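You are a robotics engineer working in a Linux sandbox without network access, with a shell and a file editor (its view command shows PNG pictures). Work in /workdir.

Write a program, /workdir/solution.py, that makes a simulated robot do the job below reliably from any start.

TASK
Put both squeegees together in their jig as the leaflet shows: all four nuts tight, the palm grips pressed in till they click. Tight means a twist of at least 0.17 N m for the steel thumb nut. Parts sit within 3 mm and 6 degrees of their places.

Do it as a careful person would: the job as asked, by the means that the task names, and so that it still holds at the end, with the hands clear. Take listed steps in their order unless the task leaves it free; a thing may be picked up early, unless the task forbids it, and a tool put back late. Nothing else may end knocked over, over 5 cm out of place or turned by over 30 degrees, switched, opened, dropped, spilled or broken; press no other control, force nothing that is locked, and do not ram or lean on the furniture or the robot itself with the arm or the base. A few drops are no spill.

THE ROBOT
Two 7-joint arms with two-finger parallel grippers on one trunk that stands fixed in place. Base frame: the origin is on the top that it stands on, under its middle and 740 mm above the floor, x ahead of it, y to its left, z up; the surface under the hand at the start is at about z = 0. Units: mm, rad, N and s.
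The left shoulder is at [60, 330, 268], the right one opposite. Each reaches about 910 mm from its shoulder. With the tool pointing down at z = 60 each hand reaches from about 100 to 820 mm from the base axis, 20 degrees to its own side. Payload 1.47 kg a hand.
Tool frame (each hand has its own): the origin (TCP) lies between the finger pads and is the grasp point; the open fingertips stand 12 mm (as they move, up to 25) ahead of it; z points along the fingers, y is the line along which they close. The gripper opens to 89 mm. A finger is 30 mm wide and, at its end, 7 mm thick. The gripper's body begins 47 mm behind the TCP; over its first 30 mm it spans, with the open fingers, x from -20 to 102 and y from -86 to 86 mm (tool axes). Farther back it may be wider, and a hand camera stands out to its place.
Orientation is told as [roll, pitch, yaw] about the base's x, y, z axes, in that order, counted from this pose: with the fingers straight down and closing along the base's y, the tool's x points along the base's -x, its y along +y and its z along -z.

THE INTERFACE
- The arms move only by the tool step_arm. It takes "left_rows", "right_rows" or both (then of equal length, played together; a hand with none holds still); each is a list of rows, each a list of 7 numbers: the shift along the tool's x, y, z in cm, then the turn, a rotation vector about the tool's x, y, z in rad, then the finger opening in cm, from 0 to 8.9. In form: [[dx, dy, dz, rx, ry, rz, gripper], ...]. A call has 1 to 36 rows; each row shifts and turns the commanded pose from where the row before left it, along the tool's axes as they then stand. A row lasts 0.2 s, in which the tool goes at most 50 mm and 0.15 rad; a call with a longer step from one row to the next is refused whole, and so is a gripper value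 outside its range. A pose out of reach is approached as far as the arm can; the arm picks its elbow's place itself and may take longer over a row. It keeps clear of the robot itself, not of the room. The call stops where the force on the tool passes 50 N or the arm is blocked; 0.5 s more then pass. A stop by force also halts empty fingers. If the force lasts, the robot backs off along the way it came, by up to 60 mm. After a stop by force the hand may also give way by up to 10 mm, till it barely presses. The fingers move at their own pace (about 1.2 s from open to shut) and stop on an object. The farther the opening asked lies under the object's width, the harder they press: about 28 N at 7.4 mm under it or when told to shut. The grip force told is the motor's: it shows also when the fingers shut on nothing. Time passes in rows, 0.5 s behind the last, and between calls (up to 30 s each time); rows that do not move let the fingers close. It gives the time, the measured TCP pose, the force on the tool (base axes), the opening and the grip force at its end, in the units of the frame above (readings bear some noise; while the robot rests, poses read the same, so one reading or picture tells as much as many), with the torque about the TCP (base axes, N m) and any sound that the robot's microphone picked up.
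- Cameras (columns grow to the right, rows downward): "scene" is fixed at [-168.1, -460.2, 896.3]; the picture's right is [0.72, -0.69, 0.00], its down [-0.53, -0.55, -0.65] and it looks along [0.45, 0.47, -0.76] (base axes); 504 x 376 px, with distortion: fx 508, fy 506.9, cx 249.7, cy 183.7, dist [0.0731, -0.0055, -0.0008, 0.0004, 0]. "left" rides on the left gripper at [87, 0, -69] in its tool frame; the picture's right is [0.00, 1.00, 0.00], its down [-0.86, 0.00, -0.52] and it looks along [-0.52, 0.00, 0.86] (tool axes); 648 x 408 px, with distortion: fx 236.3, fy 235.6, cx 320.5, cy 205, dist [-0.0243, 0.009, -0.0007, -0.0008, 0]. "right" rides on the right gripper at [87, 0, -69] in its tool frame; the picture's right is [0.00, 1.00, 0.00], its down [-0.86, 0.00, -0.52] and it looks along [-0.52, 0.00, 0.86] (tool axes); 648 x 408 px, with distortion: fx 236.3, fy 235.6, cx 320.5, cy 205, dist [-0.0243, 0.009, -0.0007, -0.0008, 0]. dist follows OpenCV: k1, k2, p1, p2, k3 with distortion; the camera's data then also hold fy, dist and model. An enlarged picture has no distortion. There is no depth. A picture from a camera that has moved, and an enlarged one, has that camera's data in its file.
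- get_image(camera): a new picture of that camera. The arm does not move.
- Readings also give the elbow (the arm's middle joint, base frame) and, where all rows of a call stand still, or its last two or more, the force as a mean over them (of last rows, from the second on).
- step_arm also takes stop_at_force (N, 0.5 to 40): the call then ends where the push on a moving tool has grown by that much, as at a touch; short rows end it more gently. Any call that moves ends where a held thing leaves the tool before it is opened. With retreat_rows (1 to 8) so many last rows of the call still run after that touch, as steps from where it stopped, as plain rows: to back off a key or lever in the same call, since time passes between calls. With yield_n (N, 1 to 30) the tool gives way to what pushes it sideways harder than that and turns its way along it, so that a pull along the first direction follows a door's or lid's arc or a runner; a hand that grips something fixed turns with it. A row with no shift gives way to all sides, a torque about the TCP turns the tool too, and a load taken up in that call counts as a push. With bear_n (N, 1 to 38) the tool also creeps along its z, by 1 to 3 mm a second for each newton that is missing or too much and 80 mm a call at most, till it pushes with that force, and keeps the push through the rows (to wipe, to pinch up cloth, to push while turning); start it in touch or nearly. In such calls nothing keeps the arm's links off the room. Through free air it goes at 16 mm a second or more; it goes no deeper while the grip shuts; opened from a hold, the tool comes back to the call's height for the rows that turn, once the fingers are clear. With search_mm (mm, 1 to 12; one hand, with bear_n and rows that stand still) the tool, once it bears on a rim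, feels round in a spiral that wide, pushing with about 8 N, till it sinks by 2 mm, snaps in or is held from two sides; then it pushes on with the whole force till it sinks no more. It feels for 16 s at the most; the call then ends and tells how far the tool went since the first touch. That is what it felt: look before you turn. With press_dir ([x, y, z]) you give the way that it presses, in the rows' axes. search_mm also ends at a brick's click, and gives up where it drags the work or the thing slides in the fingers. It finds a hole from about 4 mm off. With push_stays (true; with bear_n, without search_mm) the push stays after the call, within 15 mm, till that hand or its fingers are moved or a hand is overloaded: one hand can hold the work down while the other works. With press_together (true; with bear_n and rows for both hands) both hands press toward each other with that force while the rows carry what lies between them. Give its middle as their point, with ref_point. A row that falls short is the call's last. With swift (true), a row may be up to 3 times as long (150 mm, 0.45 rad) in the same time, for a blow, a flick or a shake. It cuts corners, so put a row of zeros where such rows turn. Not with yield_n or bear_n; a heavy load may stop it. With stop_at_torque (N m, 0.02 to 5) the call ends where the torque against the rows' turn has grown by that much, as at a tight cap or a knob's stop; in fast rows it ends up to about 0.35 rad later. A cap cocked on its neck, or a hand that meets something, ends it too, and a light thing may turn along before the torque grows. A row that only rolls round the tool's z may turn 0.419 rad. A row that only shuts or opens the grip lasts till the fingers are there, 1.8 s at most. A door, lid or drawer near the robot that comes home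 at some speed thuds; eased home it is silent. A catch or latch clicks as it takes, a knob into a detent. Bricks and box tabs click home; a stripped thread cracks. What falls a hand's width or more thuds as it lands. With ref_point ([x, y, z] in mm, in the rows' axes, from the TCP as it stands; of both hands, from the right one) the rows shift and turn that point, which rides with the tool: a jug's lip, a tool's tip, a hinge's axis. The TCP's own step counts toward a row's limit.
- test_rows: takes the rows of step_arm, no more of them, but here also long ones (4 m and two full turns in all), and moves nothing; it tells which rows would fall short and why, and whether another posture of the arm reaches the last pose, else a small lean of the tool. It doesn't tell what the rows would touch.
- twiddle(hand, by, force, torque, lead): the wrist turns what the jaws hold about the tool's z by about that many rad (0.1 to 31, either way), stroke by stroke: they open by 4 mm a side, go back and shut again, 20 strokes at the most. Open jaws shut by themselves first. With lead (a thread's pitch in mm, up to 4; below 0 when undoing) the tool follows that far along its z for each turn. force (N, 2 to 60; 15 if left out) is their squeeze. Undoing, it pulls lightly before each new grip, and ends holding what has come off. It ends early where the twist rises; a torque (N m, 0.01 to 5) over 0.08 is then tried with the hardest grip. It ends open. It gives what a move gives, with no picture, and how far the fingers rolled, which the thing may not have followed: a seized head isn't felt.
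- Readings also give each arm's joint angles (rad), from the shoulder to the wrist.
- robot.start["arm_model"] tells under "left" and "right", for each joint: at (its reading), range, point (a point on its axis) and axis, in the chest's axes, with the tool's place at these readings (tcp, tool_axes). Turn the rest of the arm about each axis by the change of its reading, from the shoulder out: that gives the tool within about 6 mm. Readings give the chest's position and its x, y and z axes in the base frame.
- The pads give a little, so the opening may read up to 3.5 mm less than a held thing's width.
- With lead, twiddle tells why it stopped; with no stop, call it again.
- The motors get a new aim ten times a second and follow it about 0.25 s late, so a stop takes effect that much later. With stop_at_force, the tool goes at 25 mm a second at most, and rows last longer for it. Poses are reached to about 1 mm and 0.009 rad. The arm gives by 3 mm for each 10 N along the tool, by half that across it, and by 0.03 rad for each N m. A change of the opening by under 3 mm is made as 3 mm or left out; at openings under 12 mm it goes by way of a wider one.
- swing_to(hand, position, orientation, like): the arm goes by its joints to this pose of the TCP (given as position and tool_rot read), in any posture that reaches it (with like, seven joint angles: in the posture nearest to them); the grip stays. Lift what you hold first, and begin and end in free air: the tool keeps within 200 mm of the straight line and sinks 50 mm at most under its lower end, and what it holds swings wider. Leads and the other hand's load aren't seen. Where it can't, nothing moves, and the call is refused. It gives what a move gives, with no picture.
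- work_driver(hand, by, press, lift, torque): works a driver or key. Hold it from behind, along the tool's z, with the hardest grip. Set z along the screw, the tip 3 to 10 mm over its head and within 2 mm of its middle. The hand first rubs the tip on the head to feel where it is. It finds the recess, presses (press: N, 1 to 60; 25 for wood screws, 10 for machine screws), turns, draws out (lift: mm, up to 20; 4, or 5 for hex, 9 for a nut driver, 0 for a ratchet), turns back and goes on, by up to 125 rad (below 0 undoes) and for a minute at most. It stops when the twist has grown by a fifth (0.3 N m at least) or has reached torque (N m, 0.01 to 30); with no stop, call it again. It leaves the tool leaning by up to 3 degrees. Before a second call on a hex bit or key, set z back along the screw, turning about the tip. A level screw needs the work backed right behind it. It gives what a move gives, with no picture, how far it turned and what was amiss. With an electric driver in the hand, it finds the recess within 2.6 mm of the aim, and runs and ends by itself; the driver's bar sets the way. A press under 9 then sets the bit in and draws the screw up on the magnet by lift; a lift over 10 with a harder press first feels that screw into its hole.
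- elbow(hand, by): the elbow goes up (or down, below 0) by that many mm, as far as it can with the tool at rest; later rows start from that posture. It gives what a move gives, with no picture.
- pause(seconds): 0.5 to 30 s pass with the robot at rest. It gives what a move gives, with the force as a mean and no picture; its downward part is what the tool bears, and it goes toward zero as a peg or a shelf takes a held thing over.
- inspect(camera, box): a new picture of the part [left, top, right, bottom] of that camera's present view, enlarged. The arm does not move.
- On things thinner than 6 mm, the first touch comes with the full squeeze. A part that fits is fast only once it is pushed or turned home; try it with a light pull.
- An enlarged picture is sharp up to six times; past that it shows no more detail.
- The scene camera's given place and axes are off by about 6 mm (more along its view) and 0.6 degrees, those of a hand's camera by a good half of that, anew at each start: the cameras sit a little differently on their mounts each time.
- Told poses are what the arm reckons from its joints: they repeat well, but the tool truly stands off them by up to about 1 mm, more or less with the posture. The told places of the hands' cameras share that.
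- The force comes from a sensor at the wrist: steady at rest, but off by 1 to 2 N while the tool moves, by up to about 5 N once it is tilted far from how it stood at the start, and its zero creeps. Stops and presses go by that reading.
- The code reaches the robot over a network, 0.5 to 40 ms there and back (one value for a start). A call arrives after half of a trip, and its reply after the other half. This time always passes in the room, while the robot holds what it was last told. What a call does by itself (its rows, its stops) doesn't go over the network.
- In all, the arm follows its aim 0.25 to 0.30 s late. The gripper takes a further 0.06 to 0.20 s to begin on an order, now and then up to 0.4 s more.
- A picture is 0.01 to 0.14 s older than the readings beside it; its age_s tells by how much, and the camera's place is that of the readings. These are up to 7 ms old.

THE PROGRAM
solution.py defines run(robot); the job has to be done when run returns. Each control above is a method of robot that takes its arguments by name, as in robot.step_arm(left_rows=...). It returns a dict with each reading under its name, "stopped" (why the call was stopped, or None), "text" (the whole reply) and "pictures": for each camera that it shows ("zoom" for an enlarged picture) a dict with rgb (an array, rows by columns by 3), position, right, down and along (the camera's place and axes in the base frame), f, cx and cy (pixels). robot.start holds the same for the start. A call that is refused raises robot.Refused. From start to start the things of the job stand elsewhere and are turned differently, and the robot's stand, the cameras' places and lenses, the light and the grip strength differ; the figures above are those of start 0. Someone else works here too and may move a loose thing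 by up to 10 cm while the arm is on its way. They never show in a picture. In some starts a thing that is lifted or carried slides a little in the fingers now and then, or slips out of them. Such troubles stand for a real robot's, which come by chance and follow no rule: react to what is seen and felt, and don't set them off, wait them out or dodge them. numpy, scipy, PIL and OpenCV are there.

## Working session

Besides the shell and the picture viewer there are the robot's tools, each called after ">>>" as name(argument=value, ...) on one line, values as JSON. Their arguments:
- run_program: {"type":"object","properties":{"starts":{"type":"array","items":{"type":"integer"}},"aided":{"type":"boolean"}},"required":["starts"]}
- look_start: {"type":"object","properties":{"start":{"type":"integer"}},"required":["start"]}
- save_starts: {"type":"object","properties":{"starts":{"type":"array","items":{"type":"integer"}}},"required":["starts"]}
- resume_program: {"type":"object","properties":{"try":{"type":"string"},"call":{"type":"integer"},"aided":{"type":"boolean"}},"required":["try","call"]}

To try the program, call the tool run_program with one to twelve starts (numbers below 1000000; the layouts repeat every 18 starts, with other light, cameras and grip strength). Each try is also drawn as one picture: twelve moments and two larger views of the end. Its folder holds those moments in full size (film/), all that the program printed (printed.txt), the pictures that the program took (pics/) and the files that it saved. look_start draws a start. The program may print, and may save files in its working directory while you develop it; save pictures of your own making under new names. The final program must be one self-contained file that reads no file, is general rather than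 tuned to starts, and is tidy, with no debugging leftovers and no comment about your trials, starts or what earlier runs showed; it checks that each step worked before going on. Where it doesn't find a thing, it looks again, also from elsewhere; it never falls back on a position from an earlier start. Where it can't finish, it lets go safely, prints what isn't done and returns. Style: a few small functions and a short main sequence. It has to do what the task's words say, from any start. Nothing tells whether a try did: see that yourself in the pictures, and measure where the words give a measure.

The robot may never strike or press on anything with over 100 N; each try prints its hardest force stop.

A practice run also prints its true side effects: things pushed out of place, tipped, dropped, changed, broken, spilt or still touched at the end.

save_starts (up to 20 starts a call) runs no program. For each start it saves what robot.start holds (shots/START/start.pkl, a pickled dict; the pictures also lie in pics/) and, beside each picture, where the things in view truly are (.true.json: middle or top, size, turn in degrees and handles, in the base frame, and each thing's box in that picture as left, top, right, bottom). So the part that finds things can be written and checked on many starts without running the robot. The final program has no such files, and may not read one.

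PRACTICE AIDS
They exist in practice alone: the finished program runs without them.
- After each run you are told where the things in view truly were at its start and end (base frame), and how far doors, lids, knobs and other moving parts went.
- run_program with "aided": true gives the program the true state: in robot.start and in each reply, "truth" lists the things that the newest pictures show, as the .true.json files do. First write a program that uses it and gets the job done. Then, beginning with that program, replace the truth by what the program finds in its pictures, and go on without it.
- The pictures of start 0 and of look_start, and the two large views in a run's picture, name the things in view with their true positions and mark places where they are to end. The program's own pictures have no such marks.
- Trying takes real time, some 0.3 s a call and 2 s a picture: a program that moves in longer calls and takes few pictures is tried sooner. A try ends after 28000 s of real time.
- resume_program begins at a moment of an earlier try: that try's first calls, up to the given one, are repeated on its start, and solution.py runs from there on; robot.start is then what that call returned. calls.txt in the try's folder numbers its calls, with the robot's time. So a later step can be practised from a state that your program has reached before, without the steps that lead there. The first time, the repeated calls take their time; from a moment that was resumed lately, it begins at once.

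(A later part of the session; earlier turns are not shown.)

View /workdir/v/m1.png

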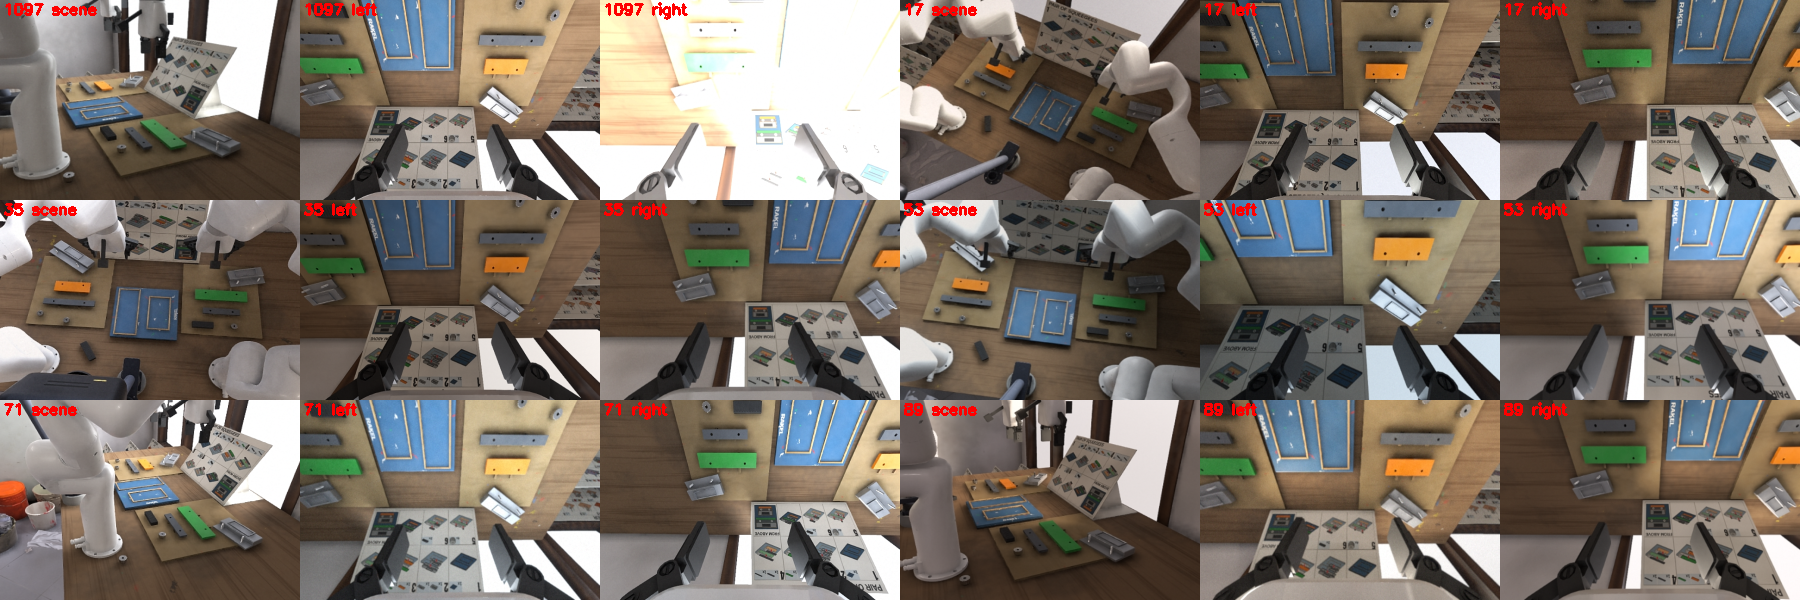

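```bash
cd /workdir && cmp solution.py sol_039.py && echo same && ls && ls shots
```

```text
same
base.py
chk.py
chk2.py
chk3.py
chk4.py
chk5.pkl
chk5.py
col.py
dev.py
ds.py
e1.py
e2.py
e3.py
e4.py
e5.py
e908.pkl
ed.py
errs007.pkl
f1.py
f2.py
f3.py
f4.py
f5.py
fall.py
g1.py
g2.py
g3.py
g4.py
geo2.py
geo3.py
geo4.py
geo5.py
geo_fit.py
hv.py
kin.py
last.py
lint.py
m1.py
m2.py
m3.py
m4.py
m5.py
m6.py
m7.py
mf.py
mk.sh
mm.py
mont.py
mv.py
n1.py
n10.py
n2.py
n3.py
n4.py
n5.py
n6.py
n7.py
n8.py
n9.py
ns.py
ns2.py
o908.py
o908b.py
o908c.py
o909.py
pics
pl1.py
r1.py
runs
s1.py
shots
show_truth.py
sl.py
sol_017.py
sol_020.py
sol_036.py
sol_039.py
solution.py
src
src_017
src_020
src_023
src_026
src_029
src_035
src_036
src_039
src_old1
src_old2
start0
t1.py
t_collect.py
t_drop.py
t_log.py
t_mech.py
t_mech2.py
t_near.py
t_opt.py
t_probe.py
t_r12.py
t_ride.py
t_side.py
t_slip.py
t_util.py
t_way.py
tc.py
ti.py
tj.py
tk.py
tr.py
ts.py
v
0
1
10
107
1097
11
12
125
13
14
143
15
16
161
17
179
2
215
233
251
269
287
3
305
323
341
35
359
4
5
53
6
7
71
8
89
9
```

```bash
cd /workdir && wc -l src/* && cat src/b_vision.py
```

```text
  106 src/a_geom.py
  130 src/b_models.py
  325 src/b_search.py
  255 src/b_vision.py
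  263 src/c_arm.py
  210 src/d_cell.py
  203 src/e_plan.py
  314 src/f_main.py
 1806 total


# ---------------------------------------------------------------- shapes

class Shape:
    """Points along the edges of a thing, made up of boxes and upright cylinders."""

    def __init__(self):
        self.edges = np.zeros((0, 14))    # point, tangent, the two faces' normals, rounding, weight
        self.boxes = np.zeros((0, 2, 3))
        self.drums = []

    def add(self, points, tangent, face_a, face_b, rounding=0.0, weight=1.0):
        columns = [np.broadcast_to(v, points.shape) for v in (points, tangent, face_a, face_b)]
        extra = np.broadcast_to([rounding, weight], (len(points), 2))
        self.edges = np.vstack([self.edges, np.hstack(columns + [extra])])
        return self

    def line(self, start, end, face_a, face_b, rounding=0.0, weight=1.0, pitch=3.0):
        start, end = np.array(start, float), np.array(end, float)
        length = np.linalg.norm(end - start)
        count = max(1, int(length / pitch))
        shares = (np.arange(count)[:, None] + 0.5) / count
        return self.add(start + shares * (end - start), (end - start) / length, face_a, face_b, rounding, weight)

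    def box(self, low, high, rounding=0.0, weight=1.0, pitch=3.0, foot=0.5):
        self.boxes = np.vstack([self.boxes, [[np.add(low, 0.3 * rounding), np.subtract(high, 0.3 * rounding)]]])
        core = np.array([np.add(low, rounding), np.subtract(high, rounding)])
        for along, i, j in itertools.product(range(3), (0, 1), (0, 1)):
            a, b = [k for k in range(3) if k != along]
            ends = core.copy()
            ends[:, a], ends[:, b] = core[i, a], core[j, b]
            faces = np.eye(3)[a] * (2 * i - 1), np.eye(3)[b] * (2 * j - 1)
            self.line(*ends, *faces, rounding, weight * (foot if faces[1][2] < 0 else 1), pitch)
        return self

    def ring(self, x, y, z, radius, facing=1, hollow=False, weight=1.0, count=16):
        angle = np.arange(count) * 2 * np.pi / count
        out = np.stack([np.cos(angle), np.sin(angle), 0 * angle], 1)
        side = UP * facing if hollow else out
        return self.add([x, y, z] + radius * out, np.cross(UP, out), UP * facing, side, 0, weight)

    def drum(self, x, y, low, high, radius, weight=1.0):
        self.drums.append((x, y, low, high, radius, weight))
        return self

    def seen_from(self, eye):
        """Points, tangents and weights of the edges that show from eye."""
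        point, tangent, face_a, face_b = (self.edges[:, k:k + 3] for k in (0, 3, 6, 9))
        rounding, weight = self.edges[:, 12], self.edges[:, 13]
        ray = unit(eye - point)
        front_a, front_b = (ray * face_a).sum(1) > 0, (ray * face_b).sum(1) > 0
        shown = np.where(rounding > 0, front_a != front_b, front_a | front_b) & (weight > 0)
        out = unit(np.cross(tangent, ray))
        out *= np.sign((out * (face_a + face_b)).sum(1))[:, None]
        found = [np.hstack([point + out * rounding[:, None], tangent, weight[:, None]])[shown]]
        for x, y, low, high, radius, weight in self.drums:
            side = unit(np.cross(UP, eye - [x, y, 0])) * radius
            found += [[[*([x, y, z] + sign * side), *UP, weight]]
                      for z in np.arange(low + 0.75, high, 1.5) for sign in (-1, 1)]
        found = np.vstack(found)
        found = found[~self.hides(found[:, :3], eye, -0.3)]
        return found[:, :3], found[:, 3:6], found[:, 6]

    def hides(self, points, eye, margin):
        """Which of the points lie behind or within this shape, grown by margin."""
        ray = eye - points
        ray = np.where(np.abs(ray) < 1e-9, 1e-9, ray)
        ends = (self.boxes[None] + [[-margin], [margin]] - points[:, None, None]) / ray[:, None, None]
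        enter, leave = ends.min(2).max(2), ends.max(2).min(2)
        hidden = ((leave > np.maximum(enter, 0)) & (enter < 1)).any(1)
        for x, y, low, high, radius, _ in self.drums:
            ends = (np.array([low - margin, high + margin]) - points[:, 2:]) / ray[:, 2:]
            enter, leave = np.maximum(ends.min(1), 0), ends.max(1)
            off = points[:, :2] - [x, y]
            nearest = np.clip(-(off * ray[:, :2]).sum(1) / (ray[:, :2] ** 2).sum(1), enter, leave)
            gap = np.linalg.norm(off + nearest[:, None] * ray[:, :2], axis=1)
            hidden |= (leave > enter) & (gap < radius + margin)
        return hidden

    def distance(self, points):
        """How far each of the points lies outside of this shape."""
        drums = [[(x - r, y - r, low), (x + r, y + r, high)] for x, y, low, high, r, _ in self.drums]
        low, high = np.array([*self.boxes, *drums]).transpose(1, 0, 2)
        outside = np.maximum(np.maximum(low - points[:, None], points[:, None] - high), 0)
        return np.linalg.norm(outside, axis=2).min(1)


def finger_shape(opening):
    shape, tip = Shape(), tip_reach(opening)
    for sign in (-1, 1):
        for depth, start, end in ((7.5, tip, -50), (17, tip - 18, -50), (34, tip - 42, -70)):
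            near, far = sorted((sign * opening / 2, sign * (opening / 2 + depth)))
            shape.box((-15, near, end), (15, far, start), weight=0, pitch=99)
    return shape.box((-20, -86, -120), (36, 86, -44), weight=0, pitch=99)


# ---------------------------------------------------------------- fitting shapes to pictures

def camera_frame(picture):
    axes = np.array([picture["right"], picture["down"], picture["along"]]).T
    return pose(picture["position"], Rotation.from_matrix(axes).as_matrix())


class View:
    """A picture, the pose of its camera, and the things (shape, pose) that block the sight."""

    def __init__(self, picture, camera, screens):
        self.rgb = picture["rgb"]
        self.f, self.middle = picture["f"], np.array([picture["cx"], picture["cy"]])
        self.camera, self.screens = camera, screens
        self.tones = cv2.GaussianBlur(self.rgb.astype(np.float32) + 20, (0, 0), 1.0)

    def project(self, points):
        local = carry(inv(self.camera), points)
        return local[..., :2] / np.maximum(local[..., 2:], 1) * self.f + self.middle

    def shows(self, points, others=()):
        pixel = self.project(points)
        shown = ((pixel > 3) & (pixel < np.array(self.rgb.shape[1::-1]) - 4)).all(1)
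        for shape, frame in [*self.screens, *others]:
            shown &= ~shape.hides(carry(inv(frame), points), carry(inv(frame), self.camera[:3, 3]), 1.0)
        return shown

    def sample(self, image, pixels):
        return cv2.remap(image, pixels.astype(np.float32), None, cv2.INTER_LINEAR, borderMode=cv2.BORDER_REPLICATE)


STEPS = 20


def edge_profiles(shape, frame, view, span, others):
    """For each shown edge point: its place, the direction across it, and how edge-like the
    picture is at offsets from -span to span (mm) in that direction."""
    eye = view.camera[:3, 3]
    points, tangents, weights = shape.seen_from(carry(inv(frame), eye))
    points, tangents = carry(frame, points), tangents @ frame[:3, :3].T
    across = np.cross(tangents, unit(points - eye))
    keep = view.shows(points, others) & (np.linalg.norm(across, axis=1) > 0.3)
    points, tangents, weights, across = points[keep], tangents[keep], weights[keep], unit(across[keep])
    if len(points) == 0:
        return points, across, weights, np.zeros((0, 2 * STEPS + 1))
    pixel = view.project(points)
    along, normal = view.project(points + tangents) - pixel, view.project(points + across) - pixel
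    scale = np.linalg.norm(normal, axis=1)[:, None, None]
    centres = pixel[:, None] + np.linspace(-span, span, 2 * STEPS + 1)[:, None] * normal[:, None]
    half = normal[:, None] / scale * np.maximum(1.0, scale * span / STEPS * 0.7)
    change = sum(view.sample(view.tones, centres + k * along[:, None] + half)
                 - view.sample(view.tones, centres + k * along[:, None] - half) for k in (-0.6, -0.2, 0.2, 0.6)) / 4
    change /= view.sample(view.tones, centres).mean(1, keepdims=True)
    grey = change.mean(2)
    strength = np.sqrt(grey ** 2 + 4 * ((change - grey[..., None]) ** 2).mean(2))
    return points, across, weights, strength


def gather(shape, frame, views, span, others):
    """Edge profiles of all views, with how each point moves across its edge as the pose changes."""
    found = [edge_profiles(shape, frame, view, span, others) for view in views]
    points, across, weights, strength = (np.concatenate(column) for column in zip(*found))
    slopes = np.hstack([across, np.cross(points - frame[:3, 3], across)])
    owner = np.concatenate([np.full(len(item[0]), k) for k, item in enumerate(found)])
    return points, slopes, weights, strength, owner


def crests(strength, span, width):
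    """The offset of the edge that each point is drawn to, and how clear that edge is (0 to 1)."""
    offsets = np.linspace(-span, span, 2 * STEPS + 1)
    before, here, after = strength[:, :-2], strength[:, 1:-1], strength[:, 2:]
    clear = clearness(strength)[:, 1:-1] * (here >= before) * (here > after)
    best = (clear * np.sqrt(here) / (1 + (offsets[1:-1] / width) ** 2)).argmax(1)
    before, here, after, clear = (v[np.arange(len(best)), best] for v in (before, here, after, clear))
    fine = 0.5 * (before - after) / np.minimum(before - 2 * here + after, -1e-9)
    return offsets[best + 1] + np.clip(fine, -1, 1) * span / STEPS, clear


def clearness(strength):
    floor = 0.012 + 2 * np.percentile(strength, 25)
    return strength ** 2 / (strength ** 2 + floor ** 2)


def slide(shape, frame, views, reach, moves, others):
    """The best of a grid of mixes of three moves, none of which shifts an edge by more than reach (mm)."""
    points, slopes, weights, strength, _ = gather(shape, frame, views, 2 * reach, others)
    if len(points) < 8:
        return frame
    moves = moves * np.minimum(1, reach / (np.abs(slopes @ moves).max(0) + 1e-9))
    grid = np.array(list(itertools.product(np.linspace(-1, 1, 13), repeat=3)))
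    index = np.clip(np.rint(slopes @ moves @ grid.T / (2 * reach) * STEPS) + STEPS, 0, 2 * STEPS).astype(int)
    merit = clearness(strength) + np.sqrt(strength / np.maximum(strength.max(1, keepdims=True), 0.05))
    total = weights @ np.take_along_axis(merit, index, 1) * (1 - 0.005 * (grid ** 2).sum(1))
    return nudged(frame, moves @ grid[total.argmax()])


def fit(shape, frame, views, reach, play, others=(), axes=np.eye(3)):
    """Fits a shape to the edges in the views, from a pose that is within reach (mm) of the true one.
    play is the doubt about that pose along and about the axes (mm, rad). Returns the pose and the
    share of its edges that were found."""
    prior, moves = frame, np.kron(np.eye(2), axes) * play
    loose = np.array(play) > [1, 1, 1, 0.04, 0.04, 0.04]
    searches = [free for free in ([0, 1, 5], [0, 1, 2], [2, 3, 4]) if loose[free].all()] or [[0, 2, 4]]
    while reach > 1.5:
        for free in searches:
            frame = slide(shape, frame, views, reach, 2 * moves[:, free], others)
        reach /= 2
    stiffness = inv(moves @ moves.T)
    pixel = np.mean([np.linalg.norm(frame[:3, 3] - view.camera[:3, 3]) / view.f for view in views])
    score = 0.0
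    for width in (2.0, 1.5, 1.0, 0.7, 0.5, 0.4, 0.3, 0.3):
        width = max(width, 0.8 * pixel)
        points, slopes, weights, strength, _ = gather(shape, frame, views, 2 * width + 1, others)
        if len(points) < 8:
            return frame, 0.0
        offset, clear = crests(strength, 2 * width + 1, width)
        trust = weights * clear / (1 + (offset / width) ** 2) ** 2 / (4 * width) ** 2
        pull = slopes.T @ (trust * offset) - stiffness @ pose_change(prior, frame)
        frame = nudged(frame, np.linalg.solve((slopes.T * trust) @ slopes + stiffness, pull))
        score = np.average(clear / (1 + (offset / (2 * width)) ** 4), weights=weights)
    return frame, score


def lying_play(height, tilt):
    """The play of a thing that lies somewhere, with this doubt about its height and its tilt."""
    return 30, 30, height, tilt, tilt, 0.2


def calibrate(shape, frame, views, doubt):
    """How the camera truly sits on its mount, from several views of one level box whose height is known
    within doubt (mm). Returns that error, the box's pose, and the share of its edges that were found."""
    corners, told = np.array(list(itertools.product(*shape.boxes[0].T))), [view.camera for view in views]
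    fits = [fit(shape, frame, [view], 12, lying_play(6, 0.01))[0] for view in views]
    seen = [carry(inv(view.camera) @ found, corners) for view, found in zip(views, fits)]

    def unpack(x):
        return pose(x[:3], spin(x[3:6] / 100)), nudged(frame, np.r_[x[6:9], 0, 0, x[9] / 100])

    def misses(x):
        error, place = unpack(x)
        return np.r_[np.ravel([carry(camera @ error, points) - carry(place, corners)
                               for camera, points in zip(told, seen)]), 2 * x[3:6], 0.2 * x[:3], x[8] / doubt]

    error, frame = unpack(least_squares(misses, np.zeros(10), loss="soft_l1").x)
    stiffness = 4 * np.diag(np.array([4, 4, 4, 0.012, 0.012, 0.012, *lying_play(doubt, 2e-5)]) ** -2)
    for width in (2, 1.5, 1, 0.7, 0.5, 0.4, 0.3, 0.3):
        for view, camera in zip(views, told):
            view.camera = camera @ error
        points, slopes, weights, strength, owner = gather(shape, frame, views, 2 * width + 1, ())
        offset, clear = crests(strength, 2 * width + 1, width)
        cameras, across = np.array([view.camera for view in views])[owner], slopes[:, :3]
        moves = across, np.cross(points - cameras[:, :3, 3], across)
        slopes = np.hstack([-np.einsum("ni,nij->nj", move, cameras[:, :3, :3]) for move in moves] + [slopes])
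        trust = weights * clear / (1 + (offset / width) ** 2) ** 2
        pull = slopes.T @ (trust * offset) - stiffness @ np.r_[error[:3, 3], turn_of(error), np.zeros(6)]
        step = np.linalg.solve((slopes.T * trust) @ slopes + stiffness, pull)
        error, frame = error @ pose(step[:3], spin(step[3:6])), nudged(frame, step[6:])
    return error, frame, np.average(clear / (1 + (offset / 0.8) ** 4), weights=weights)
```

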